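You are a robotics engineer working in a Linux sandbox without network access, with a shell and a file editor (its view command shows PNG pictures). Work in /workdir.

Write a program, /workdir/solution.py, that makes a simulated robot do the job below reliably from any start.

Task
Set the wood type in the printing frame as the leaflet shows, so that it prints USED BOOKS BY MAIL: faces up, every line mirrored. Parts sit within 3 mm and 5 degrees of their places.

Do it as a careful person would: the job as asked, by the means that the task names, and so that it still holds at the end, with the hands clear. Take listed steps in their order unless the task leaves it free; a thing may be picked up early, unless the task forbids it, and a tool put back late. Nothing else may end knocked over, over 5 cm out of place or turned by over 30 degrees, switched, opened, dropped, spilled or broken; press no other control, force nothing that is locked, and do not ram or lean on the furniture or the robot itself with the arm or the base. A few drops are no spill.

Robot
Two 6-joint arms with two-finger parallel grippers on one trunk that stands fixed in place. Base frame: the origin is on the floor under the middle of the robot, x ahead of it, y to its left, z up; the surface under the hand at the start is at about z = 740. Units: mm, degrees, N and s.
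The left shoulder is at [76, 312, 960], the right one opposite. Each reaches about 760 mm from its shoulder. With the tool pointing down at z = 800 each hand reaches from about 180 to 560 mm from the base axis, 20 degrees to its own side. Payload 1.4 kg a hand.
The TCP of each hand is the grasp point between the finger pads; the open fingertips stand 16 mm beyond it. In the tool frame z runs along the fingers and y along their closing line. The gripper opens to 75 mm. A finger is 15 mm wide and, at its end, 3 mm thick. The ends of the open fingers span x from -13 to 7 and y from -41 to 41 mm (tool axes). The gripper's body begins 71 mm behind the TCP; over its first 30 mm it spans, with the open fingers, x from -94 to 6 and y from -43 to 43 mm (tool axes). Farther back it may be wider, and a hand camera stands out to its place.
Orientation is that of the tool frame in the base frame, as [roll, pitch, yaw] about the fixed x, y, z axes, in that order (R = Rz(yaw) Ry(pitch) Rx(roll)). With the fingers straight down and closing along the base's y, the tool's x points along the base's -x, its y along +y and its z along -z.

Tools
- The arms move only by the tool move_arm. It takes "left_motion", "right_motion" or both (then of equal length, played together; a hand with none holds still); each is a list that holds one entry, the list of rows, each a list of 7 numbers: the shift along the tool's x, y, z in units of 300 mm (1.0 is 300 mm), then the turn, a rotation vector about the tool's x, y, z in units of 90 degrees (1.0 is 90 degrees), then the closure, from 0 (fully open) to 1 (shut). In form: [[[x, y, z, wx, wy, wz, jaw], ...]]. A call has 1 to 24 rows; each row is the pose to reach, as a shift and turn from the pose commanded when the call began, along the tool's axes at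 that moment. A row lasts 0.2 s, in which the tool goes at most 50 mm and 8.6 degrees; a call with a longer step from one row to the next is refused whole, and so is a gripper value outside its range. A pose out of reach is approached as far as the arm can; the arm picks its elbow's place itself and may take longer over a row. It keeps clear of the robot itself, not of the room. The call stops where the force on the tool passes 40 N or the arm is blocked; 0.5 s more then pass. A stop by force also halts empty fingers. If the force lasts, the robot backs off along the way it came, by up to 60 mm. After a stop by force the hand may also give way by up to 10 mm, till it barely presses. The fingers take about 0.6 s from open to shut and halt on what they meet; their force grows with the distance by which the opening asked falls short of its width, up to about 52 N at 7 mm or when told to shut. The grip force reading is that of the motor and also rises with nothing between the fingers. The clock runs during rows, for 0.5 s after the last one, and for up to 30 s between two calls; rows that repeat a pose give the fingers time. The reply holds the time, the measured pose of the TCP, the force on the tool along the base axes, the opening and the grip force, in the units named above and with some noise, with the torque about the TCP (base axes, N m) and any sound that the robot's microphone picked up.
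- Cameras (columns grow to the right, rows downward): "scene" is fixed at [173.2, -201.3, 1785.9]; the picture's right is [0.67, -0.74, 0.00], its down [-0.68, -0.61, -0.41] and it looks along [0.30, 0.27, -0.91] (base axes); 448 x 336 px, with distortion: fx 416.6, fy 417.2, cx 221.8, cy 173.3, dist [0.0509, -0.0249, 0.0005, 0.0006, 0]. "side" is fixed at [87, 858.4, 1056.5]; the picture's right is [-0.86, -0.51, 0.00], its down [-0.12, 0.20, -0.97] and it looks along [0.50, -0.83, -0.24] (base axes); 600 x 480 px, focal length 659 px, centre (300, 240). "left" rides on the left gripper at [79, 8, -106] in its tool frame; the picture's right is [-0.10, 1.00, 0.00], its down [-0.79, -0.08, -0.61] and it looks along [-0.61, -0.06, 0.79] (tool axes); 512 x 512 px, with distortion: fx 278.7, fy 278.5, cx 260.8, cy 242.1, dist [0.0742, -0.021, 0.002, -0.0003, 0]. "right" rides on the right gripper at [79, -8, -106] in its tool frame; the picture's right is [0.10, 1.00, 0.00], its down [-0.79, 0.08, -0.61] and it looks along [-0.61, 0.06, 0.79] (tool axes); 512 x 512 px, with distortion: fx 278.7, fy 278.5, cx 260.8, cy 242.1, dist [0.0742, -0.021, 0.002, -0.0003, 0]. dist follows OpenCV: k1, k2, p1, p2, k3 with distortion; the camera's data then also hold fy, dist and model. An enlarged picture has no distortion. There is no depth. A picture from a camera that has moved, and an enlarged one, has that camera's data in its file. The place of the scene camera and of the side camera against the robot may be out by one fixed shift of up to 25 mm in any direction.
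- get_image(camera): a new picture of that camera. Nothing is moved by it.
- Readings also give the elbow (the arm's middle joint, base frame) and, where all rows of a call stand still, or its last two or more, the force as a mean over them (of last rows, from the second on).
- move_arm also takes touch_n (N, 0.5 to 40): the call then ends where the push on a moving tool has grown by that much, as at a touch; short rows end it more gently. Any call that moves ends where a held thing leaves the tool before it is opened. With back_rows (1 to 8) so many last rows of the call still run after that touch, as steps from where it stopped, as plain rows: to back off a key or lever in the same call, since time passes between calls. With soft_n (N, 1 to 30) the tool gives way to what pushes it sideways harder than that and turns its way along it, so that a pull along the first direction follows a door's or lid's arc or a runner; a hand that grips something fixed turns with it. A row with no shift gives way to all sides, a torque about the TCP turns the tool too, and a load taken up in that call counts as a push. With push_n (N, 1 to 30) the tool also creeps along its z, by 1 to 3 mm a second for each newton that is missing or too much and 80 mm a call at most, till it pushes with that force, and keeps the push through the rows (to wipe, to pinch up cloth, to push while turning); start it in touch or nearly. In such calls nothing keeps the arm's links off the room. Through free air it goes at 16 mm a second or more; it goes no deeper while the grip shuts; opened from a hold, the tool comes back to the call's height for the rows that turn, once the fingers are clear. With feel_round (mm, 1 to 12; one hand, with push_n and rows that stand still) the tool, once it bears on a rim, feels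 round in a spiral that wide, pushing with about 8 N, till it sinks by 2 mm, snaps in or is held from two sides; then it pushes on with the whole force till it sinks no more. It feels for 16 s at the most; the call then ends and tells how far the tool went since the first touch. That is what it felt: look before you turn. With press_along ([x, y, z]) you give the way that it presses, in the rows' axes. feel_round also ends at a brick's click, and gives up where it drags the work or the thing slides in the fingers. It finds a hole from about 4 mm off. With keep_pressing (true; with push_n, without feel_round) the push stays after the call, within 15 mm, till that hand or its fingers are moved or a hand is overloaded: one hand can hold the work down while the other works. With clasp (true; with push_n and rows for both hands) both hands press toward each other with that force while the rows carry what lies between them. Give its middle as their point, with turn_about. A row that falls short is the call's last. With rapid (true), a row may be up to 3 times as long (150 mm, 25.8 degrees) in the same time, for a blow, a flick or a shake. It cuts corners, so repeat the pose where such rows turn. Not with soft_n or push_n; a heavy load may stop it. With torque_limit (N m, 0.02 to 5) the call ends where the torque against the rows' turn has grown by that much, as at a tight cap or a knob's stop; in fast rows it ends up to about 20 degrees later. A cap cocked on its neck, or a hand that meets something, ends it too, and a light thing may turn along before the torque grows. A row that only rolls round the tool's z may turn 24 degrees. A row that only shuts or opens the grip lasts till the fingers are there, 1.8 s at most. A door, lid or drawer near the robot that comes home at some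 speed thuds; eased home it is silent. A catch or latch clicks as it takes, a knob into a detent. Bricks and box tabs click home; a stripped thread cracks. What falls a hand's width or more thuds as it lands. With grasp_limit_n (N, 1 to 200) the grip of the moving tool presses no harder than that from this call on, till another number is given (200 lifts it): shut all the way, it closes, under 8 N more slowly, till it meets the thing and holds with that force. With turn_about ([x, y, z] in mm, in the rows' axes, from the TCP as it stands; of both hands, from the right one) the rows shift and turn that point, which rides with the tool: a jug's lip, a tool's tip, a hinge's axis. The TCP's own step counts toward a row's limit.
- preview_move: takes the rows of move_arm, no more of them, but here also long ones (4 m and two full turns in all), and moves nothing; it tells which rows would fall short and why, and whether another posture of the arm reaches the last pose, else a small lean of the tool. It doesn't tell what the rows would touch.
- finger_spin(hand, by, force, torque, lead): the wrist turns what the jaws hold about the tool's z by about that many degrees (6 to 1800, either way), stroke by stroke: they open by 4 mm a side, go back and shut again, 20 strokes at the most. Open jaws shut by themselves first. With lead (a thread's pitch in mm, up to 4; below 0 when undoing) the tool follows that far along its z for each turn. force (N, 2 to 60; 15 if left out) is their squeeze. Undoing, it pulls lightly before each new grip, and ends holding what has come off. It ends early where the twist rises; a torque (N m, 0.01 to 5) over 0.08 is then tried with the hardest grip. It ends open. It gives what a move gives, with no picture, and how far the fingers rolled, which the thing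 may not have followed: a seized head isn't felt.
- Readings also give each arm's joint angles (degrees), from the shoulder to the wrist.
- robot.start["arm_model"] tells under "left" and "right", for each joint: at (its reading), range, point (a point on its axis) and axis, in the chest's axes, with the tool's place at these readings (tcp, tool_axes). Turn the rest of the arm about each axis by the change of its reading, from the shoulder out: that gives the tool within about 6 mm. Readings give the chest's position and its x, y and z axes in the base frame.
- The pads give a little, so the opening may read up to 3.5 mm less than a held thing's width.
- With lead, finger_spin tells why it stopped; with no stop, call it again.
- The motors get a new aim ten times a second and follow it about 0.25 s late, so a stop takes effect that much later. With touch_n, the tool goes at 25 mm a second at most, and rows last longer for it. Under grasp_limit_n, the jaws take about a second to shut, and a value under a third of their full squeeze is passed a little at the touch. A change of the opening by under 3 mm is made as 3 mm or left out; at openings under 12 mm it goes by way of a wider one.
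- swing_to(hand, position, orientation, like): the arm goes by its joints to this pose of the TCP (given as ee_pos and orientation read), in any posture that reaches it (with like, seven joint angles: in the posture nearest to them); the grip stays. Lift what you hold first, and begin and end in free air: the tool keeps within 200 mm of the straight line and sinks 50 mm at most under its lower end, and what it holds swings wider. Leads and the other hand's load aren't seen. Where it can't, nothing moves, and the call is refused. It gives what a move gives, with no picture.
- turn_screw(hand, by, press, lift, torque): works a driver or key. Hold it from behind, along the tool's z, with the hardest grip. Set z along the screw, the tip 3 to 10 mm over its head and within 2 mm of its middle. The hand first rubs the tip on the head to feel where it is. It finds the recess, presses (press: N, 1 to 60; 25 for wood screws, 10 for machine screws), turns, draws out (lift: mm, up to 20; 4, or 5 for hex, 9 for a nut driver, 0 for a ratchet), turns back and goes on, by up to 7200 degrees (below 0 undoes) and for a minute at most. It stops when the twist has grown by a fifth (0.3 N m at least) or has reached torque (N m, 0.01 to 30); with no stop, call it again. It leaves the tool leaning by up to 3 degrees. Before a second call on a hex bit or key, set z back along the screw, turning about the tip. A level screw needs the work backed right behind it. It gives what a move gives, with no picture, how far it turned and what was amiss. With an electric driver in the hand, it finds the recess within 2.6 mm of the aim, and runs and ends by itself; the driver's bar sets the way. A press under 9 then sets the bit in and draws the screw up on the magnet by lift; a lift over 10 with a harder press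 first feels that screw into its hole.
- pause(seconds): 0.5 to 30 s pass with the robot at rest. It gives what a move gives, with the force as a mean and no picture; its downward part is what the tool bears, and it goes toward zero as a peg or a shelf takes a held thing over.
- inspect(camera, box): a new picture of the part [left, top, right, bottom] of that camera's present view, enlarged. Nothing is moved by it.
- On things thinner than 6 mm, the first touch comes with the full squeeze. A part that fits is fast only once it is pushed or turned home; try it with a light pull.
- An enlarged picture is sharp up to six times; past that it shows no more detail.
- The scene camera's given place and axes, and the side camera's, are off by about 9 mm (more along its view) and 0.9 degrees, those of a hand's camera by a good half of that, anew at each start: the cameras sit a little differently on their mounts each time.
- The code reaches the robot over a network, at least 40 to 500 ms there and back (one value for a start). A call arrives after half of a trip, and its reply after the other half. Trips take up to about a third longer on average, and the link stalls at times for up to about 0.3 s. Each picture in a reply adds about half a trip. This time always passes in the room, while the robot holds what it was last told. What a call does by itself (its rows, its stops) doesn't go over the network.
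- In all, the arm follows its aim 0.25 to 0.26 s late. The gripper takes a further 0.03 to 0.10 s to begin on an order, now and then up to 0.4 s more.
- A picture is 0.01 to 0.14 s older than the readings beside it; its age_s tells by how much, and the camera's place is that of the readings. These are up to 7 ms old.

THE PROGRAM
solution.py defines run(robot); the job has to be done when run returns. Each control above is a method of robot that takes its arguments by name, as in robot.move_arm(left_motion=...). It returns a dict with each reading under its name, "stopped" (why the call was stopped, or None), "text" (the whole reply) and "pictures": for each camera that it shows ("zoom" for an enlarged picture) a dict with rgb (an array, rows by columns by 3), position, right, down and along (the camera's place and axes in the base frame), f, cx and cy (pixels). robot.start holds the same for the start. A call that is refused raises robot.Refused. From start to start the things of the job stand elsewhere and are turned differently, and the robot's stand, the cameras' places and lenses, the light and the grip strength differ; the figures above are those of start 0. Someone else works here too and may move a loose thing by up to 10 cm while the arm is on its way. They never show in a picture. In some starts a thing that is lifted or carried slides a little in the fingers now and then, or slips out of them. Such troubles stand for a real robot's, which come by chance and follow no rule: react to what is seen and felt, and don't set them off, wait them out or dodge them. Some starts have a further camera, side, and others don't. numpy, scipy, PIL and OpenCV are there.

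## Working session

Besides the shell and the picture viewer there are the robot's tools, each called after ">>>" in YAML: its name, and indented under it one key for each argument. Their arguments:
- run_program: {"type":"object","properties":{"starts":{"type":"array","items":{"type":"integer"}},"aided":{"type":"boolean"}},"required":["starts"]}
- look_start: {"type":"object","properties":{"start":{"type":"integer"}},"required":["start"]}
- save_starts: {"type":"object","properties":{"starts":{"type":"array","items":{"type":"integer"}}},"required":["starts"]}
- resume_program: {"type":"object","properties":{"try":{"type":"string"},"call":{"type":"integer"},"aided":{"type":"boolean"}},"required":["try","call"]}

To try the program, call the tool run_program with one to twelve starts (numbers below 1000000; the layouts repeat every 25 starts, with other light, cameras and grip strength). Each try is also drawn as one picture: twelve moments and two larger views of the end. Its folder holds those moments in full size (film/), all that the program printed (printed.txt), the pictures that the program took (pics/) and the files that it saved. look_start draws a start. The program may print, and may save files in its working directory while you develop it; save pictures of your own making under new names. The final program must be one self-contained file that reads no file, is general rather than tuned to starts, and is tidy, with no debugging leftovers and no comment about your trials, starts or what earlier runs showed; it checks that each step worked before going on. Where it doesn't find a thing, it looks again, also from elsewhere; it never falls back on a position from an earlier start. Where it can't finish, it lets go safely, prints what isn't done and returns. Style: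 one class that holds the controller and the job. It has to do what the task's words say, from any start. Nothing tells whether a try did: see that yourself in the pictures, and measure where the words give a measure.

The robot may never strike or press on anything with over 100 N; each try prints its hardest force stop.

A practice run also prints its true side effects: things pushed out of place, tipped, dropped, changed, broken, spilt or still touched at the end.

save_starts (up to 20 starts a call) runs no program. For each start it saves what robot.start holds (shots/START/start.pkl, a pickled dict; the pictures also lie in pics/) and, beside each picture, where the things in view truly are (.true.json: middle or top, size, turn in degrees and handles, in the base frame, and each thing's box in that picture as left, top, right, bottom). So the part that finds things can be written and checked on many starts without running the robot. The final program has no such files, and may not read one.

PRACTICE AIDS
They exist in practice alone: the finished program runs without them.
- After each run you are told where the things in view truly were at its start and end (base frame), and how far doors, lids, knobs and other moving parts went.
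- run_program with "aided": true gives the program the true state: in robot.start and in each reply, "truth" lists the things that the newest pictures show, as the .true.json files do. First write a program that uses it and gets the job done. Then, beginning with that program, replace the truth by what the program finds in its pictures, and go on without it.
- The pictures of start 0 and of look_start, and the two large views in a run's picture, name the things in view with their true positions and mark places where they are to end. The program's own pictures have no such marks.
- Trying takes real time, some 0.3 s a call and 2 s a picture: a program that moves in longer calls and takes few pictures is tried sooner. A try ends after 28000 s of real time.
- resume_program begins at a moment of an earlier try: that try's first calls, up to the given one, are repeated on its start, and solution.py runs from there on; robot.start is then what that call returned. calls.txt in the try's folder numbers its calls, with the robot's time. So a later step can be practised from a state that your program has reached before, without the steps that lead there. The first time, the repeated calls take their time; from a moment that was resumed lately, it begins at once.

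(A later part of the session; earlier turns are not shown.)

>>> run_program:
  starts: [29,30,31,32,33,34,35,36]

```text
start 29: the program ran to its end; ended at 2433 s after 1073 calls; force stops 0; side effects: none; picture: runs/029_start29/film.png
truly, at the start (base frame, mm): printing frame middle [544.0, -45.0, 749.0], turned 174.0 degrees; star block middle [635.0, 270.0, 756.0], turned -89.0 degrees; letter u block middle [555.0, 270.0, 756.0], turned -91.0 degrees; letter s block middle [475.0, 198.0, 756.0], turned -90.0 degrees; letter e block middle [555.0, 342.0, 756.0], turned -88.0 degrees; letter d block middle [475.0, -310.0, 756.0], turned -89.0 degrees; star block middle [635.0, -238.0, 756.0], turned -89.0 degrees; large letter b block middle [475.0, 342.0, 756.0], turned -87.0 degrees; large letter o block middle [555.0, -238.0, 756.0], turned -94.0 degrees; large letter o block middle [555.0, 198.0, 756.0], turned -95.0 degrees; large letter k block middle [475.0, -382.0, 756.0], turned -86.0 degrees; large letter s block middle [635.0, 342.0, 756.0], turned -89.0 degrees; letter b block middle [475.0, 270.0, 756.0], turned -87.0 degrees; letter y block middle [475.0, -238.0, 756.0], turned -92.0 degrees; blank block middle [526.0, -300.0, 754.0], turned 40.0 degrees; letter m block middle [635.0, 198.0, 756.0], turned -93.0 degrees
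truly, at the end (base frame, mm): printing frame middle [538.0, -43.0, 749.0], turned 177.0 degrees; star block middle [468.0, -97.0, 758.0], turned 177.0 degrees; letter u block middle [498.0, -99.0, 758.0], turned 177.0 degrees; letter s block middle [524.0, -100.0, 758.0], turned 177.0 degrees; letter e block middle [547.0, -102.0, 758.0], turned 177.0 degrees; letter d block middle [571.0, -103.0, 758.0], turned 177.0 degrees; star block middle [600.0, -105.0, 758.0], turned 177.0 degrees; large letter b block middle [472.0, -39.0, 758.0], turned 177.0 degrees; large letter o block middle [505.0, -41.0, 758.0], turned 177.0 degrees; large letter o block middle [541.0, -43.0, 758.0], turned 176.0 degrees; large letter k block middle [575.0, -45.0, 758.0], turned 176.0 degrees; large letter s block middle [607.0, -47.0, 758.0], turned 176.0 degrees; letter b block middle [472.0, 20.0, 758.0], turned 177.0 degrees; letter y block middle [497.0, 18.0, 758.0], turned 177.0 degrees; blank block middle [518.0, 17.0, 756.0], turned -3.0 degrees; letter m block middle [542.0, 16.0, 758.0], turned 177.0 degrees
Taking stock again: the large O block sits too deep between the fingers.
Taking stock again: the blank block is not seen between the fingers.
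Taking stock again: the L block is not to be seen.
Taking stock again: the blank block is not seen between the fingers.
Taking stock again: the B block is not to be seen.
The type is set, and the frame stands 4 mm from where it stood.
set 18 real 1894 s; calls 1073 ; mishaps 10

start 30: the program ran to its end; ended at 1434 s after 799 calls; force stops 0; side effects: none; picture: runs/029_start30/film.png
truly, at the start (base frame, mm): printing frame middle [525.0, 8.0, 749.0], turned -152.0 degrees; star block middle [635.0, 270.0, 756.0], turned -89.0 degrees; letter u block middle [530.0, 288.0, 756.0], turned 93.0 degrees; letter s block middle [475.0, 198.0, 756.0], turned -90.0 degrees; letter e block middle [555.0, 342.0, 756.0], turned -88.0 degrees; letter d block middle [468.0, -302.0, 756.0], turned -91.0 degrees; star block middle [632.0, -238.0, 756.0], turned -91.0 degrees; large letter b block middle [475.0, 342.0, 756.0], turned -87.0 degrees; large letter o block middle [552.0, -234.0, 756.0], turned -97.0 degrees; large letter o block middle [555.0, 198.0, 756.0], turned -95.0 degrees; large letter k block middle [465.0, -374.0, 756.0], turned -89.0 degrees; large letter s block middle [635.0, 342.0, 756.0], turned -89.0 degrees; letter b block middle [475.0, 270.0, 756.0], turned -87.0 degrees; letter y block middle [472.0, -231.0, 756.0], turned -94.0 degrees; blank block middle [548.0, -306.0, 754.0], turned -92.0 degrees; letter m block middle [635.0, 198.0, 756.0], turned -93.0 degrees
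truly, at the end (base frame, mm): printing frame middle [521.0, 7.0, 749.0], turned -154.0 degrees; star block middle [487.0, -75.0, 758.0], turned -154.0 degrees; letter u block middle [514.0, -61.0, 758.0], turned -154.0 degrees; letter s block middle [538.0, -50.0, 758.0], turned -154.0 degrees; letter e block middle [558.0, -40.0, 758.0], turned -154.0 degrees; letter d block middle [579.0, -29.0, 758.0], turned -154.0 degrees; star block middle [606.0, -16.0, 758.0], turned -154.0 degrees; large letter b block middle [461.0, -22.0, 758.0], turned -154.0 degrees; large letter o block middle [491.0, -7.0, 758.0], turned -154.0 degrees; large letter o block middle [524.0, 8.0, 758.0], turned -154.0 degrees; large letter k block middle [554.0, 24.0, 758.0], turned -154.0 degrees; large letter s block middle [582.0, 38.0, 758.0], turned -154.0 degrees; letter b block middle [432.0, 28.0, 758.0], turned -154.0 degrees; letter y block middle [455.0, 40.0, 758.0], turned -154.0 degrees; blank block middle [473.0, 49.0, 756.0], turned -154.0 degrees; letter m block middle [495.0, 60.0, 758.0], turned -154.0 degrees
The type is set, and the frame stands 5 mm from where it stood.
set 18 real 1188 s; calls 799 ; mishaps 0

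start 31: the program ran to its end; ended at 1375 s after 733 calls; force stops 0; side effects: none; picture: runs/029_start31/film.png
truly, at the start (base frame, mm): printing frame middle [515.0, 26.0, 749.0], turned -59.0 degrees; star block middle [635.0, 320.0, 756.0], turned -89.0 degrees; letter u block middle [555.0, 320.0, 756.0], turned -91.0 degrees; letter s block middle [475.0, 248.0, 756.0], turned -90.0 degrees; letter e block middle [555.0, 392.0, 756.0], turned -88.0 degrees; letter d block middle [475.0, -260.0, 756.0], turned -89.0 degrees; star block middle [635.0, -188.0, 756.0], turned -89.0 degrees; large letter b block middle [475.0, 392.0, 756.0], turned -87.0 degrees; large letter o block middle [555.0, -188.0, 756.0], turned -94.0 degrees; large letter o block middle [555.0, 248.0, 756.0], turned -95.0 degrees; large letter k block middle [475.0, -332.0, 756.0], turned -86.0 degrees; large letter s block middle [635.0, 392.0, 756.0], turned -89.0 degrees; letter b block middle [475.0, 320.0, 756.0], turned -87.0 degrees; letter y block middle [475.0, -188.0, 756.0], turned -92.0 degrees; blank block middle [533.0, -268.0, 754.0], turned 103.0 degrees; letter m block middle [635.0, 248.0, 756.0], turned -93.0 degrees
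truly, at the end (base frame, mm): printing frame middle [506.0, 30.0, 749.0], turned -60.0 degrees; star block middle [523.0, 117.0, 758.0], turned -60.0 degrees; letter u block middle [574.0, 29.0, 758.0], turned -60.0 degrees; letter s block middle [561.0, 51.0, 758.0], turned -60.0 degrees; letter e block middle [550.0, 71.0, 758.0], turned -60.0 degrees; letter d block middle [538.0, 92.0, 758.0], turned -60.0 degrees; star block middle [589.0, 3.0, 758.0], turned -60.0 degrees; large letter b block middle [538.0, -27.0, 758.0], turned -60.0 degrees; large letter o block middle [521.0, 3.0, 758.0], turned -60.0 degrees; large letter o block middle [504.0, 33.0, 758.0], turned -60.0 degrees; large letter k block middle [487.0, 62.0, 758.0], turned -60.0 degrees; large letter s block middle [472.0, 89.0, 758.0], turned -60.0 degrees; letter b block middle [490.0, -60.0, 758.0], turned -60.0 degrees; letter y block middle [477.0, -38.0, 758.0], turned -60.0 degrees; blank block middle [467.0, -20.0, 756.0], turned 120.0 degrees; letter m block middle [455.0, 2.0, 758.0], turned -60.0 degrees
The type is set, and the frame stands 10 mm from where it stood.
set 18 real 1119 s; calls 733 ; mishaps 0

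start 32: the program ran to its end; ended at 3030 s after 1343 calls; force stops 0; side effects: none; picture: runs/029_start32/film.png
truly, at the start (base frame, mm): printing frame middle [521.0, 1.0, 749.0], turned -75.0 degrees; star block middle [635.0, 270.0, 756.0], turned -89.0 degrees; letter u block middle [543.0, 293.0, 756.0], turned -109.0 degrees; letter s block middle [475.0, 198.0, 756.0], turned -90.0 degrees; letter e block middle [555.0, 342.0, 756.0], turned -88.0 degrees; letter d block middle [468.0, -301.0, 756.0], turned -91.0 degrees; star block middle [631.0, -235.0, 756.0], turned -91.0 degrees; large letter b block middle [475.0, 342.0, 756.0], turned -87.0 degrees; large letter o block middle [551.0, -232.0, 756.0], turned -97.0 degrees; large letter o block middle [555.0, 198.0, 756.0], turned -95.0 degrees; large letter k block middle [466.0, -373.0, 756.0], turned -88.0 degrees; large letter s block middle [635.0, 342.0, 756.0], turned -89.0 degrees; letter b block middle [475.0, 270.0, 756.0], turned -87.0 degrees; letter y block middle [471.0, -229.0, 756.0], turned -94.0 degrees; blank block middle [554.0, -329.0, 754.0], turned 26.0 degrees; letter m block middle [635.0, 198.0, 756.0], turned -93.0 degrees
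truly, at the end (base frame, mm): printing frame middle [514.0, 5.0, 749.0], turned -74.0 degrees; star block middle [552.0, 85.0, 758.0], turned -74.0 degrees; letter u block middle [580.0, -13.0, 758.0], turned -74.0 degrees; letter s block middle [573.0, 12.0, 758.0], turned -74.0 degrees; letter e block middle [566.0, 34.0, 758.0], turned -74.0 degrees; letter d block middle [560.0, 57.0, 758.0], turned -74.0 degrees; star block middle [588.0, -42.0, 758.0], turned -74.0 degrees; large letter b block middle [531.0, -58.0, 758.0], turned -74.0 degrees; large letter o block middle [513.0, 8.0, 758.0], turned -74.0 degrees; large letter o block middle [522.0, -26.0, 758.0], turned -74.0 degrees; large letter k block middle [503.0, 41.0, 758.0], turned -74.0 degrees; large letter s block middle [495.0, 71.0, 758.0], turned -74.0 degrees; letter b block middle [477.0, -79.0, 758.0], turned -74.0 degrees; letter y block middle [208.0, -73.0, 752.0], turned -97.0 degrees; blank block middle [465.0, -38.0, 756.0], turned 107.0 degrees; letter m block middle [457.0, -10.0, 758.0], turned -75.0 degrees
Taking stock again: the large B block is no longer where it lay.
Taking stock again: the blank block is not seen between the fingers.
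Taking stock again: the M block is not to be seen.
Taking stock again: the right arm stopped: stopped in row 12 (right hand): the held thing left the tool; the commanded pose is now the measured one.
Taking stock again: the Y block cannot be gripped.
Taking stock again: the Y block cannot be gripped.
Taking stock again: the Y block cannot be gripped.
Taking stock again: the Y block cannot be gripped.
Taking stock again: the Y block cannot be gripped.
Taking stock again: the Y block cannot be gripped.
Taking stock again: the Y block cannot be gripped.
Not set: Y
set 17 real 2191 s; calls 1343 ; mishaps 18

start 33: the program ran to its end; ended at 1776 s after 878 calls; force stops 0; side effects: none; picture: runs/029_start33/film.png
truly, at the start (base frame, mm): printing frame middle [501.0, -14.0, 749.0], turned 71.0 degrees; star block middle [635.0, 270.0, 756.0], turned -89.0 degrees; letter u block middle [527.0, 252.0, 756.0], turned 84.0 degrees; letter s block middle [475.0, 198.0, 756.0], turned -90.0 degrees; letter e block middle [555.0, 342.0, 756.0], turned -88.0 degrees; letter d block middle [475.0, -310.0, 756.0], turned -89.0 degrees; star block middle [635.0, -238.0, 756.0], turned -89.0 degrees; large letter b block middle [475.0, 342.0, 756.0], turned -87.0 degrees; large letter o block middle [555.0, -238.0, 756.0], turned -94.0 degrees; large letter o block middle [555.0, 198.0, 756.0], turned -95.0 degrees; large letter k block middle [475.0, -382.0, 756.0], turned -86.0 degrees; large letter s block middle [635.0, 342.0, 756.0], turned -89.0 degrees; letter b block middle [475.0, 270.0, 756.0], turned -87.0 degrees; letter y block middle [475.0, -238.0, 756.0], turned -92.0 degrees; blank block middle [574.0, -325.0, 754.0], turned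 149.0 degrees; letter m block middle [635.0, 198.0, 756.0], turned -93.0 degrees
truly, at the end (base frame, mm): printing frame middle [370.0, -10.0, 749.0], turned 72.0 degrees; star block middle [293.0, -56.0, 758.0], turned 72.0 degrees; letter u block middle [325.0, 41.0, 758.0], turned 72.0 degrees; letter s block middle [317.0, 17.0, 758.0], turned 72.0 degrees; letter e block middle [310.0, -5.0, 758.0], turned 72.0 degrees; letter d block middle [302.0, -28.0, 758.0], turned 72.0 degrees; star block middle [334.0, 70.0, 758.0], turned -108.0 degrees; large letter b block middle [390.0, 52.0, 758.0], turned 72.0 degrees; large letter o block middle [369.0, -13.0, 758.0], turned 72.0 degrees; large letter o block middle [379.0, 20.0, 758.0], turned 72.0 degrees; large letter k block middle [358.0, -46.0, 758.0], turned 72.0 degrees; large letter s block middle [349.0, -75.0, 758.0], turned 72.0 degrees; letter b block middle [447.0, 38.0, 758.0], turned 72.0 degrees; letter y block middle [439.0, 13.0, 758.0], turned 72.0 degrees; blank block middle [433.0, -7.0, 756.0], turned -108.0 degrees; letter m block middle [425.0, -30.0, 758.0], turned 72.0 degrees
Taking stock again: the star block is no longer where it lay.
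Taking stock again: the star block is not to be seen.
Taking stock again: the large B block is not to be seen.
The type is set, and the frame stands 132 mm from where it stood.
set 18 real 1480 s; calls 878 ; mishaps 5

start 34: the program ran to its end; ended at 1462 s after 786 calls; force stops 0; side effects: none; picture: runs/029_start34/film.png
truly, at the start (base frame, mm): printing frame middle [566.0, 0.0, 749.0], turned -12.0 degrees; star block middle [635.0, 320.0, 756.0], turned -89.0 degrees; letter u block middle [555.0, 320.0, 756.0], turned -91.0 degrees; letter s block middle [475.0, 248.0, 756.0], turned -90.0 degrees; letter e block middle [555.0, 392.0, 756.0], turned -88.0 degrees; letter d block middle [475.0, -260.0, 756.0], turned -89.0 degrees; star block middle [635.0, -188.0, 756.0], turned -89.0 degrees; large letter b block middle [475.0, 392.0, 756.0], turned -87.0 degrees; large letter o block middle [555.0, -188.0, 756.0], turned -94.0 degrees; large letter o block middle [555.0, 248.0, 756.0], turned -95.0 degrees; large letter k block middle [475.0, -332.0, 756.0], turned -86.0 degrees; large letter s block middle [635.0, 392.0, 756.0], turned -89.0 degrees; letter b block middle [475.0, 320.0, 756.0], turned -87.0 degrees; letter y block middle [475.0, -188.0, 756.0], turned -92.0 degrees; blank block middle [574.0, -255.0, 754.0], turned 9.0 degrees; letter m block middle [635.0, 248.0, 756.0], turned -93.0 degrees
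truly, at the end (base frame, mm): printing frame middle [562.0, -5.0, 749.0], turned -13.0 degrees; star block middle [510.0, 67.0, 758.0], turned -13.0 degrees; letter u block middle [610.0, 44.0, 758.0], turned -13.0 degrees; letter s block middle [584.0, 50.0, 758.0], turned -13.0 degrees; letter e block middle [562.0, 55.0, 758.0], turned -13.0 degrees; letter d block middle [539.0, 60.0, 758.0], turned -13.0 degrees; star block middle [639.0, 38.0, 758.0], turned -13.0 degrees; large letter b block middle [627.0, -20.0, 758.0], turned -13.0 degrees; large letter o block middle [595.0, -12.0, 758.0], turned -12.0 degrees; large letter o block middle [560.0, -4.0, 758.0], turned -13.0 degrees; large letter k block middle [526.0, 3.0, 758.0], turned -13.0 degrees; large letter s block middle [496.0, 10.0, 758.0], turned -13.0 degrees; letter b block middle [616.0, -78.0, 758.0], turned -13.0 degrees; letter y block middle [591.0, -72.0, 758.0], turned -13.0 degrees; blank block middle [572.0, -67.0, 756.0], turned 167.0 degrees; letter m block middle [548.0, -62.0, 758.0], turned -13.0 degrees
The type is set, and the frame stands 8 mm from where it stood.
set 18 real 1192 s; calls 786 ; mishaps 0

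start 35: the program ran to its end; ended at 2553 s after 1231 calls; force stops 0; side effects: none; picture: runs/029_start35/film.png
truly, at the start (base frame, mm): printing frame middle [525.0, -19.0, 749.0], turned -112.0 degrees; star block middle [635.0, 270.0, 756.0], turned -89.0 degrees; letter u block middle [555.0, 270.0, 756.0], turned -91.0 degrees; letter s block middle [475.0, 198.0, 756.0], turned -90.0 degrees; letter e block middle [555.0, 342.0, 756.0], turned -88.0 degrees; letter d block middle [475.0, -310.0, 756.0], turned -89.0 degrees; star block middle [635.0, -238.0, 756.0], turned -89.0 degrees; large letter b block middle [475.0, 342.0, 756.0], turned -87.0 degrees; large letter o block middle [555.0, -238.0, 756.0], turned -94.0 degrees; large letter o block middle [555.0, 198.0, 756.0], turned -95.0 degrees; large letter k block middle [475.0, -382.0, 756.0], turned -86.0 degrees; large letter s block middle [635.0, 342.0, 756.0], turned -89.0 degrees; letter b block middle [475.0, 270.0, 756.0], turned -87.0 degrees; letter y block middle [475.0, -238.0, 756.0], turned -92.0 degrees; blank block middle [585.0, -291.0, 754.0], turned -134.0 degrees; letter m block middle [635.0, 198.0, 756.0], turned -93.0 degrees
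truly, at the end (base frame, mm): printing frame middle [522.0, -18.0, 749.0], turned -113.0 degrees; star block middle [601.0, 20.0, 758.0], turned -113.0 degrees; letter u block middle [561.0, -75.0, 758.0], turned -113.0 degrees; letter s block middle [571.0, -51.0, 758.0], turned -113.0 degrees; letter e block middle [580.0, -30.0, 758.0], turned -113.0 degrees; letter d block middle [589.0, -8.0, 758.0], turned -113.0 degrees; star block middle [550.0, -102.0, 758.0], turned -113.0 degrees; large letter b block middle [496.0, -79.0, 758.0], turned -113.0 degrees; large letter o block middle [509.0, -48.0, 758.0], turned -113.0 degrees; large letter o block middle [523.0, -16.0, 758.0], turned -113.0 degrees; large letter k block middle [536.0, 16.0, 758.0], turned -113.0 degrees; large letter s block middle [548.0, 45.0, 758.0], turned -113.0 degrees; letter b block middle [440.0, -60.0, 758.0], turned -113.0 degrees; letter y block middle [450.0, -36.0, 758.0], turned -113.0 degrees; blank block middle [458.0, -18.0, 756.0], turned -113.0 degrees; letter m block middle [467.0, 5.0, 758.0], turned -113.0 degrees
Taking stock again: the views of the frame do not agree.
Taking stock again: the E block is not seen to sit in its slot.
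Taking stock again: the right hand is held up.
Taking stock again: the large O block is not seen between the fingers.
Taking stock again: the blank block is no longer where it lay.
Taking stock again: the right arm stopped: stopped in row 22 (right hand): the arm was blocked; the commanded pose is now the measured one.
Taking stock again: the large O block is not to be seen.
The type is set, and the frame stands 2 mm from where it stood.
set 18 real 2036 s; calls 1231 ; mishaps 17

start 36: the program ran to its end; ended at 2112 s after 933 calls; force stops 0; side effects: none; picture: runs/029_start36/film.png
truly, at the start (base frame, mm): printing frame middle [550.0, 23.0, 749.0], turned 31.0 degrees; star block middle [635.0, 320.0, 756.0], turned -89.0 degrees; letter u block middle [555.0, 320.0, 756.0], turned -91.0 degrees; letter s block middle [475.0, 248.0, 756.0], turned -90.0 degrees; letter e block middle [555.0, 392.0, 756.0], turned -88.0 degrees; letter d block middle [459.0, -261.0, 756.0], turned -92.0 degrees; star block middle [623.0, -199.0, 756.0], turned -92.0 degrees; large letter b block middle [475.0, 392.0, 756.0], turned -87.0 degrees; large letter o block middle [544.0, -194.0, 756.0], turned -98.0 degrees; large letter o block middle [555.0, 248.0, 756.0], turned -95.0 degrees; large letter k block middle [455.0, -333.0, 756.0], turned -90.0 degrees; large letter s block middle [635.0, 392.0, 756.0], turned -89.0 degrees; letter b block middle [475.0, 320.0, 756.0], turned -87.0 degrees; letter y block middle [464.0, -189.0, 756.0], turned -95.0 degrees; blank block middle [580.0, -259.0, 754.0], turned 173.0 degrees; letter m block middle [635.0, 248.0, 756.0], turned -93.0 degrees
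truly, at the end (base frame, mm): printing frame middle [539.0, 20.0, 749.0], turned 31.0 degrees; star block middle [452.0, 36.0, 758.0], turned 31.0 degrees; letter u block middle [541.0, 89.0, 758.0], turned 31.0 degrees; letter s block middle [518.0, 76.0, 758.0], turned 31.0 degrees; letter e block middle [499.0, 64.0, 758.0], turned 31.0 degrees; letter d block middle [478.0, 51.0, 758.0], turned 31.0 degrees; star block middle [566.0, 104.0, 758.0], turned 31.0 degrees; large letter b block middle [595.0, 53.0, 758.0], turned 31.0 degrees; large letter o block middle [566.0, 36.0, 758.0], turned 31.0 degrees; large letter o block middle [536.0, 18.0, 758.0], turned 31.0 degrees; large letter k block middle [507.0, 1.0, 758.0], turned 31.0 degrees; large letter s block middle [480.0, -15.0, 758.0], turned 31.0 degrees; letter b block middle [628.0, 5.0, 758.0], turned 31.0 degrees; letter y block middle [606.0, -8.0, 758.0], turned 31.0 degrees; blank block middle [589.0, -19.0, 756.0], turned -149.0 degrees; letter m block middle [568.0, -31.0, 758.0], turned 31.0 degrees
Taking stock again: the blank block is not seen to sit in its slot.
The type is set, and the frame stands 12 mm from where it stood.
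set 18 real 1565 s; calls 933 ; mishaps 2
```

```bash
cd /workdir; cat dev/tl.py dev/f.sh dev/mis.py; for s in 29 32 33 35 36; do echo == $s; grep -n '!!' runs/029_start$s/log.txt | cut -c1-200; done
```

```text
import sys,re
run=sys.argv[1]; a,b=(int(x) for x in sys.argv[2:4]) if len(sys.argv)>3 else (0,10**6)
L=open(f'/workdir/runs/{run}/log.txt').read().split('\n'); last=''
for i,l in enumerate(L):
    if not l.startswith('['): continue
    n=int(l.split()[0][1:])
    if not a<=n<=b: continue
    t=l.split('] ',1)[1].strip(); o=None
    if t.startswith('DROP'): o=re.sub(r' +',' ',t)
    elif t.startswith('leaning') or (t.startswith('still') and 'False' in t): o='  '+re.sub(r' +',' ',t)
    elif t.startswith('put_down'): o='  '+re.sub(r' +',' ',t)
    elif t.startswith('search view'): o='  search '+re.sub(r' +',' ',L[i+1].split('] ',1)[1].strip()) if '->' in L[i+1] else '  search none '+re.sub(r' +',' ',t[12:40])
    elif t.startswith('!!') and '!!' not in L[i-1]: o='  '+t[:130]
    elif t.startswith('press') or t.startswith('unseat'): o='  '+t
    elif t.startswith('identify') and 'None' not in t[:40] and n>150 and 't0.' not in t.split('score')[0] and 't1.' not in t.split('score')[0]: o='  '+re.sub(r' +',' ',t.split('} [')[0])
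    if o: print(n,o)
f () 
{ 
    awk -v a=$2 -v b=$3 '{n=substr($1,2)+0; if ($1 ~ /^\[/ && n>=a && n<=b) print}' runs/$1/log.txt | sed 's/  */ /g' | cut -c1-${4:-230}
}
import sys
run=sys.argv[1]; back=int(sys.argv[2]) if len(sys.argv)>2 else 10; which=[int(a) for a in sys.argv[3:]]
L=open(f'/workdir/runs/{run}/log.txt').read().split('\n'); k=0
import re
def sq(l):
    l=re.sub(r'np.float64','',l); l=re.sub(r'(?<=\S) +',' ',l); l=re.sub(r'^\[(\d+) \d+s\]',r'\1',l); return l[:170]
for i,l in enumerate(L):
    if '!!' in l and '!!' not in L[i-1]:
        k+=1
        if not which or k in which:
            print('-----',k); print('\n'.join(sq(x) for x in L[max(0,i-back):i+1]))
== 29
747:[383 776s]   !! insert RuntimeError('the large O block sits too deep between the fingers')
748:[383 776s]  !! advance RuntimeError('the large O block sits too deep between the fingers')
1343:[674 1349s]    !! see_held RuntimeError('the blank block is not seen between the fingers')
1344:[674 1349s]   !! insert RuntimeError('the blank block is not seen between the fingers')
1345:[674 1349s]  !! advance RuntimeError('the blank block is not seen between the fingers')
1475:[742 1548s]  !! advance RuntimeError('the L block is not to be seen')
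1601:[798 1684s]    !! see_held RuntimeError('the blank block is not seen between the fingers')
1602:[798 1684s]   !! insert RuntimeError('the blank block is not seen between the fingers')
1603:[798 1684s]  !! advance RuntimeError('the blank block is not seen between the fingers')
1931:[954 2059s]  !! advance RuntimeError('the B block is not to be seen')
== 32
867:[444 846s]    !! sight RuntimeError('the large B block is no longer where it lay')
868:[444 846s]   !! pick RuntimeError('the large B block is no longer where it lay')
869:[444 846s]  !! advance RuntimeError('the large B block is no longer where it lay')
1853:[926 1860s]     !! see_held RuntimeError('the blank block is not seen between the fingers')
1854:[926 1860s]    !! align RuntimeError('the blank block is not seen between the fingers')
1855:[926 1860s]   !! insert RuntimeError('the blank block is not seen between the fingers')
1856:[926 1860s]  !! advance RuntimeError('the blank block is not seen between the fingers')
1954:[972 2002s]  !! advance RuntimeError('the M block is not to be seen')
2086:[1045 2215s]    !! drive RuntimeError('the right arm stopped: stopped in row 12 (right hand): the held thing left the tool; the commanded pose is now the measured one')
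2087:[1045 2215s]   !! put_down RuntimeError('the right arm stopped: stopped in row 12 (right hand): the held thing left the tool; the commanded pose is now the measured one')
2088:[1045 2215s]  !! advance RuntimeError('the right arm stopped: stopped in row 12 (right hand): the held thing left the tool; the commanded pose is now the measured one')
2322:[1159 2483s]  !! advance RuntimeError('the Y block cannot be gripped')
2399:[1189 2575s]  !! advance RuntimeError('the Y block cannot be gripped')
2476:[1219 2662s]  !! advance RuntimeError('the Y block cannot be gripped')
2553:[1249 2752s]  !! advance RuntimeError('the Y block cannot be gripped')
2630:[1279 2842s]  !! advance RuntimeError('the Y block cannot be gripped')
2707:[1309 2930s]  !! advance RuntimeError('the Y block cannot be gripped')
2784:[1339 3017s]  !! advance RuntimeError('the Y block cannot be gripped')
== 33
487:[257 477s]    !! sight RuntimeError('the star block is no longer where it lay')
488:[257 477s]   !! pick RuntimeError('the star block is no longer where it lay')
489:[257 477s]  !! advance RuntimeError('the star block is no longer where it lay')
1549:[767 1441s]  !! advance RuntimeError('the star block is not to be seen')
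1713:[842 1657s]  !! advance RuntimeError('the large B block is not to be seen')
== 35
81:[50 114s]   !! study_frame RuntimeError('the views of the frame do not agree')
82:[50 114s]  !! take_stock RuntimeError('the views of the frame do not agree')
490:[254 530s]   !! insert RuntimeError('the E block is not seen to sit in its slot')
491:[254 530s]  !! advance RuntimeError('the E block is not seen to sit in its slot')
1018:[518 994s]   !! pick RuntimeError('the right hand is held up')
1019:[518 994s]  !! advance RuntimeError('the right hand is held up')
1126:[563 1057s]     !! see_held RuntimeError('the large O block is not seen between the fingers')
1127:[563 1057s]    !! align RuntimeError('the large O block is not seen between the fingers')
1128:[563 1057s]   !! insert RuntimeError('the large O block is not seen between the fingers')
1129:[563 1057s]  !! advance RuntimeError('the large O block is not seen between the fingers')
1682:[846 1556s]    !! sight RuntimeError('the blank block is no longer where it lay')
1683:[846 1556s]   !! pick RuntimeError('the blank block is no longer where it lay')
1684:[846 1556s]  !! advance RuntimeError('the blank block is no longer where it lay')
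1692:[849 1565s]    !! drive RuntimeError('the right arm stopped: stopped in row 22 (right hand): the arm was blocked; the commanded pose is now the measured one')
1693:[849 1565s]   !! find_frame RuntimeError('the right arm stopped: stopped in row 22 (right hand): the arm was blocked; the commanded pose is now the measured one')
1694:[849 1565s]  !! take_stock RuntimeError('the right arm stopped: stopped in row 22 (right hand): the arm was blocked; the commanded pose is now the measured one')
2106:[1049 2049s]  !! advance RuntimeError('the large O block is not to be seen')
== 36
1245:[646 1354s]   !! insert RuntimeError('the blank block is not seen to sit in its slot')
1246:[646 1354s]  !! advance RuntimeError('the blank block is not seen to sit in its slot')
```

```bash
cd /workdir; grep -n -A60 'draw_frame' runs/029_start33/log.txt | sed -n '/draw_frame/,$p' | tail -n +1 | awk -F'[][ ]' '{print}' | grep -v 'look ' | cut -c1-230 | awk 'BEGIN{c=0} /draw_frame/{c++} c>=2' | head -150
```

```text
1437:[720 1292s] draw_frame [131.7  -3.6   0. ]
1438-[720 1292s]  frame_grip [131.7  -3.6   0. ]
1439-[720 1292s]   -> [right,{cost=85.17 width=36 opening=45.00 route=[131.7  -3.6   0. ] T=<[424.  -36.2 777. ] ty72.5 t28.0>}]
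1440-[721 1295s]  grip right (45.0,) 45.5 0.1
1441-[723 1301s]  drive right 22 <[424.  -36.2 817. ] ty72.5 t28.0> miss [-1.3  0.6 -1.2] [-0.2  0.1  0.2] lead [ 0.7  0.1  2.3  0.3 -0.2  0.3] F [0.9, 0.4, -1.1] w 45.5
1443-[724 1301s]  spot_frame view [370.7 -10.4 739.9] 10 [72.5]
1444-[724 1301s]  find_frame
1445-[725 1307s]   drive right 19 <[ 260.  -400.   909.9] ty0.0 t0.0> miss [2.2 2.  1.7] [ 0.2 -0.2  0.5] lead [-1.5 -2.   0.5  0.2  0.1 -0.3] F [-0.9, 0.6, -0.4] w 45.5
1447-[726 1307s]   spot_frame view [430.    0.  739.9] 240 range(0, 360, 6)
1448-[726 1307s]    -> {T=<[371.   -9.9 742.1] y72.9 t6.3> score=0.87}
1450-[727 1307s]   spot_frame view [371.   -9.9 742.1] 15 [72.92]
1451-[727 1307s]    -> {T=<[371.1 -10.  740.3] y73.0 t5.4> score=0.83}
1452:[727 1307s] draw_frame [131.7  -3.6   0. ]
1453-[727 1307s]  frame_grip [131.7  -3.6   0. ]
1454-[727 1307s]   -> [right,{cost=85.17 width=36 opening=45.00 route=[131.7  -3.6   0. ] T=<[424.  -36.2 777. ] ty72.5 t28.0>}]
1455-[728 1314s]  grip right (45.0,) 45.5 0.1
1456-[729 1320s]  drive right 19 <[424.  -36.2 817. ] ty72.5 t28.0> miss [-1.6 -1.2 -1.5] [ 0.   0.  -0.4] lead [ 0.  -0.8  2.   0.1  0.   0.1] F [0.6, -0.2, -0.4] w 45.5
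1458-[730 1320s]  spot_frame view [370.7 -10.4 739.9] 10 [72.5]
1459-[730 1320s]  find_frame
1460-[731 1326s]   drive right 19 <[ 260.  -400.   909.9] ty0.0 t0.0> miss [-0.1 -0.1  0.7] [-0.  -0.   0.2] lead [ 0.1 -0.8  1.4  0.1  0.1 -0.1] F [0.2, -0.2, 0.7] w 45.5
1462-[732 1326s]   spot_frame view [430.    0.  739.9] 240 range(0, 360, 6)
1463-[732 1326s]    -> {T=<[370.9  -9.8 742.6] y72.9 t6.4> score=0.88}
1465-[733 1326s]   spot_frame view [370.9  -9.8 742.6] 15 [72.93]
1466-[733 1326s]    -> {T=<[371.1  -9.9 740.2] y73.0 t5.6> score=0.83}
1467:[733 1326s] draw_frame [131.7  -3.6   0. ]
1468-[733 1326s]  frame_grip [131.7  -3.6   0. ]
1469-[733 1326s]   -> [right,{cost=85.17 width=36 opening=45.00 route=[131.7  -3.6   0. ] T=<[424.  -36.2 777. ] ty72.5 t28.0>}]
1470-[734 1333s]  grip right (45.0,) 45.5 0.2
1471-[735 1338s]  drive right 19 <[424.  -36.2 817. ] ty72.5 t28.0> miss [ 0.4 -0.7  0.7] [-0.   0.2 -0.4] lead [-0.4 -0.   0.7  0.2 -0.1  0.3] F [0.0, -0.1, 0.5] w 45.5
1473-[736 1338s]  spot_frame view [370.7 -10.4 739.9] 10 [72.5]
1474-[736 1338s]  find_frame
1475-[737 1345s]   drive right 19 <[ 260.  -400.   909.9] ty0.0 t0.0> miss [ 1.2 -0.1 -0.6] [ 0.2 -0.2  0.1] lead [-1.6  0.1  1.2  0.   0.1  0.1] F [0.2, -0.2, 1.3] w 45.5
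1477-[738 1345s]   spot_frame view [430.    0.  739.9] 240 range(0, 360, 6)
1478-[738 1345s]    -> {T=<[371.   -9.8 742.1] y72.9 t6.3> score=0.89}
1480-[739 1345s]   spot_frame view [371.   -9.8 742.1] 15 [72.93]
1481-[739 1345s]    -> {T=<[371.1  -9.9 740.2] y73.0 t5.5> score=0.84}
1482:[739 1345s] draw_frame [131.7  -3.6   0. ]
1483-[739 1345s]  frame_grip [131.7  -3.6   0. ]
1484-[739 1345s]   -> [right,{cost=85.17 width=36 opening=45.00 route=[131.7  -3.6   0. ] T=<[424.  -36.2 777. ] ty72.5 t28.0>}]
1485-[740 1352s]  grip right (45.0,) 45.5 0.0
1486-[741 1357s]  drive right 19 <[424.  -36.2 817. ] ty72.5 t28.0> miss [-1.5 -0.5 -0.1] [-0.1  0.4 -0.3] lead [-0.2  0.5  1.4  0.1 -0.3  0.4] F [-0.4, -1.0, 0.5] w 45.5
1488-[742 1357s]  spot_frame view [370.7 -10.4 739.9] 10 [72.5]
1489-[742 1357s]  find_frame
1490-[743 1363s]   drive right 19 <[ 260.  -400.   909.9] ty0.0 t0.0> miss [1.  0.9 0.6] [-0.1 -0.6  0.5] lead [-1.2 -0.4  0.6  0.2  0.3 -0.1] F [1.2, 0.0, 0.6] w 45.5
1492-[744 1363s]   spot_frame view [430.    0.  739.9] 240 range(0, 360, 6)
1493-[744 1363s]    -> {T=<[371.1  -9.9 742. ] y72.9 t6.4> score=0.88}
1495-[745 1363s]   spot_frame view [371.1  -9.9 742. ] 15 [72.92]
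1496-[745 1363s]    -> {T=<[371.1  -9.9 740.2] y73.0 t5.6> score=0.83}
1497:[745 1363s] draw_frame [131.7  -3.6   0. ]
1498-[745 1363s]  frame_grip [131.7  -3.6   0. ]
1499-[745 1363s]   -> [right,{cost=85.17 width=36 opening=45.00 route=[131.7  -3.6   0. ] T=<[424.  -36.2 777. ] ty72.5 t28.0>}]
1500-[746 1371s]  grip right (45.0,) 45.5 0.1
1501-[747 1376s]  drive right 19 <[424.  -36.2 817. ] ty72.5 t28.0> miss [-0.6 -0.9 -0.2] [ 0.1  0.5 -0.3] lead [-0.7  0.6  0.9  0.1 -0.1  0.2] F [0.1, 0.4, 0.4] w 45.5
1503-[748 1376s]  spot_frame view [370.7 -10.4 739.9] 10 [72.5]
1504-[748 1376s]  find_frame
1505-[749 1382s]   drive right 19 <[ 260.  -400.   909.9] ty0.0 t0.0> miss [ 0.2  1.3 -0.2] [ 0.1 -0.3  0.3] lead [-0.9 -0.7  1.   0.1  0.2 -0.2] F [1.3, -0.6, -0.4] w 45.5
1507-[750 1382s]   spot_frame view [430.    0.  739.9] 240 range(0, 360, 6)
1508-[750 1382s]    -> {T=<[370.9  -9.8 742.7] y72.9 t6.4> score=0.88}
1510-[751 1382s]   spot_frame view [370.9  -9.8 742.7] 15 [72.93]
1511-[751 1382s]    -> {T=<[371.   -9.9 740.3] y73.0 t5.6> score=0.83}
1512-[751 1382s] look_into slot(star,-67,59)
1513-[752 1393s]  drive right 17 <[321.  -34.2 867.9] ty26.0 t0.0> miss [-1.5 -0.9  0.2] [ 0.2  0.2 -0.3] lead [ 0.6  0.2  0.7 -0.1 -0.   0.1] F [-0.9, -0.8, -0.8] w 45.5
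1515-[753 1393s]  row [-2.4  1.5  0.3  0.5  0.3 -0. ] 0.78 7
1516-[753 1393s]  seat slot(star,-67,59) ok [ 2.6 -0.1 -0.1 -0.4  0.4  0.1] 0.93 face 0.93
1517-[753 1393s] look_into slot(D,-38,59)
1518-[754 1399s]  drive right 5 <[329.1  -5.2 867.9] ty28.1 t0.0> miss [ 1.3  0.9 -0. ] [ 0.1 -0.1 -0.1] lead [-0.8 -0.7  0.8 -0.3  0.   0.2] F [-1.1, -0.2, -0.3] w 45.5
1520-[755 1399s]  row [-2.2  2.2  0.8  0.7  0.4  0.1] 0.77 7
1521-[755 1399s]  seat slot(D,-38,59) ok [ 2.6 -0.2 -0.3 -0.5  0.6  0. ] 0.98 face 0.94
1522-[755 1399s] look_into slot(E,-14,59)
1523-[756 1406s]  drive right 5 <[335.7  18.4 867.9] ty29.6 t0.0> miss [-1.   0.4 -0.4] [-0.2 -0.1  0.2] lead [ 0.3 -1.1  1.2 -0.1  0.2  0.1] F [-0.7, -1.3, 0.1] w 45.5
1525-[757 1406s]  row [-2.1  1.8  0.9  0.5  0.5  0.1] 0.79 7
1526-[757 1406s]  seat slot(E,-14,59) ok [ 2.6  0.2  1.1 -0.3 -0.1 -0. ] 1.0 face 0.9
1527-[757 1406s] look_into slot(S,9,59)
1528-[758 1412s]  drive right 5 <[342.   40.3 867.9] ty30.8 t0.0> miss [ 0.8 -0.2  0.6] [ 0.1  0.1 -0.1] lead [-0.6 -0.9  0.5 -0.2  0.1  0.2] F [-1.1, -1.5, 0.1] w 45.5
1530-[759 1412s]  row [-1.5  2.   1.1  0.4  0.3  0. ] 0.79 7
1531-[759 1412s]  seat slot(S,9,59) ok [ 2.5 -0.1  0.5  0.1  0.2 -0. ] 0.95 face 0.92
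1532-[759 1412s] look_into slot(U,35,59)
1533-[760 1418s]  drive right 10 <[359.8  44.4 867.9] ty-7.9 t0.0> miss [-1.   0.8 -1.1] [-0.2 -0.1  0.3] lead [ 0.5 -1.7  1.7 -0.1  0.2 -0.2] F [-1.1, -0.5, -0.1] w 45.5
1535-[761 1418s]  row [-2.1 -0.5  1.   0.4  0.  -0.2] 0.76 7
1536-[761 1418s]  seat slot(U,35,59) ok [ 2.5 -0.2  0.3 -0.   0.5 -0.1] 0.99 face 0.96
1537-[761 1418s] look_into slot(star,65,59)
1538-[762 1426s]  drive right 11 <[363.7  50.7 867.9] ty-46.6 t0.0> miss [ 0.4 -0.8  0. ] [-0.3  0.1 -0. ] lead [ 0.  -0.9  1.7  0.2  0.1 -0.2] F [-0.5, -1.0, 0.7] w 45.5
1540-[763 1426s]  row [-1.6 -0.5  0.5  0.3 -0.2  0. ] 0.78 7
1541-[763 1426s]  seat slot(star,65,59) None [ 0.2  0.4  2.1 -0.7  0.  -0. ] 0.5 face 0.96
1542-[765 1436s]  drive right 26 <[ 260.  -400.   909.9] ty0.0 t0.0> miss [0.8 0.7 0.9] [ 0.1  0.3 -0.6] lead [-0.7 -1.7  0.8  0.  -0.3  0.4] F [0.0, -0.1, -0.5] w 45.5
1543-[766 1441s]  drive left 17 <[344.7  36.4 867.9] ty-60.1 t0.0> miss [-0.   0.5  1.4] [-0.3 -0.1  0.2] lead [-0.2  0.9 -1.4  0.3  0.2 -0.3] F [-0.6, 0.0, 0.1] w 45.5
1545-[767 1441s]  row [-2.3  0.2 -0.4  0.   0.1 -0. ] 0.76 7
1546-[767 1441s]  seat slot(star,65,59) None [ 0.4  0.   0.4 -0.5 -0.1  0. ] 0.45 face 0.96
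1547-[767 1441s] CK advance
1548-[767 1441s] advance slot(star,65,59)
1549-[767 1441s]  !! advance RuntimeError('the star block is not to be seen')
1550-[767 1441s] CK take_stock
1551-[767 1441s] take_stock
1552-[767 1441s]  free_hands
1553-[768 1446s]   grip left (51.5,) 51.5 0.0
1554-[769 1447s]   drive left 1 <[344.4  37.  871.1] ty-59.9 t0.1> miss [ 0.   0.4 -2.3] [-0.  -0.   0.1] lead [-0.2  0.5  0.9  0.3  0.2 -0.4] F [0.5, -0.1, -1.0] w 51.5
1555-[769 1447s]  find_frame
1556-[770 1452s]   drive left 17 <[260.  400.  909.9] ty0.0 t0.0> miss [ 0.1 -1.   1.1] [ 0.3  0.3 -0.3] lead [-0.3  1.6 -0.2 -0.1 -0.2 -0. ] F [0.3, -0.3, 0.0] w 51.5
```

```bash
cd /workdir; cat dev/show.py dev/job.py; S=520 python3 dev/show.py 029_start33 724 763 767
```

```text
exec(open('/workdir/dev/lib.py').read())
from PIL import Image
import os
if os.path.exists('/workdir/tmp/show.png'): os.remove('/workdir/tmp/show.png')
run=sys.argv[1]; ims=[]; S=int(os.environ.get('S',480))
for n in sys.argv[2:]:
    k='b'
    if ':' in n: n,k=n.split(':')
    v=loadview(run,n)
    if k=='b':
        blocks=[f for f in v.fits if f[0] is not None]; frames=[f for f in v.fits if f[0] is None]
        fits=frames[-1:]+([max(blocks,key=lambda f:f[4])] if blocks else [])
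    else: fits=v.fits[-int(k):] if int(k) else []
    bodies=[NS(shape=shape_of(l,d),T=T1) for l,d,T0,T1,s in fits]
    print(n,' '.join(f'{l}:{s:.2f}' for l,d,T0,T1,s in v.fits[:14]))
    im=overlay(v,bodies,S/max(v.rgb.shape[:2])); c=np.zeros((S,S,3),np.uint8); c[:im.shape[0],:im.shape[1]]=im[:S,:S]
    cv2.putText(c,str(n),(5,25),0,.9,(255,0,255),2); ims.append(c)
while len(ims)%3 and len(ims)>3: ims.append(ims[0]*0)
Image.fromarray(np.vstack([np.hstack(ims[i:i+3]) for i in range(0,len(ims),3)])).save('/workdir/tmp/show.png')
exec(open('/workdir/dev/lib.py').read())
exec(open('/workdir/src/c_job.py').read()+open('/workdir/src/d_blocks.py').read())
def mkjob(s=0):
    return Typesetter(NS(start=pickle.load(open(f'/workdir/shots/{s}/start.pkl','rb'))))
def ckjob(run,n=None):
    j=mkjob(); vars(j).update(vars(loadck(run,n))); return j
724 None:0.31 None:0.31
763 None:0.78 None:0.78 None:0.48 None:0.53 None:0.78 None:0.78 None:0.78 *:0.39 *:0.50
767 None:0.76 None:0.76 None:0.63 None:0.76 None:0.76 None:0.76 None:0.76 *:0.45 *:0.49
```

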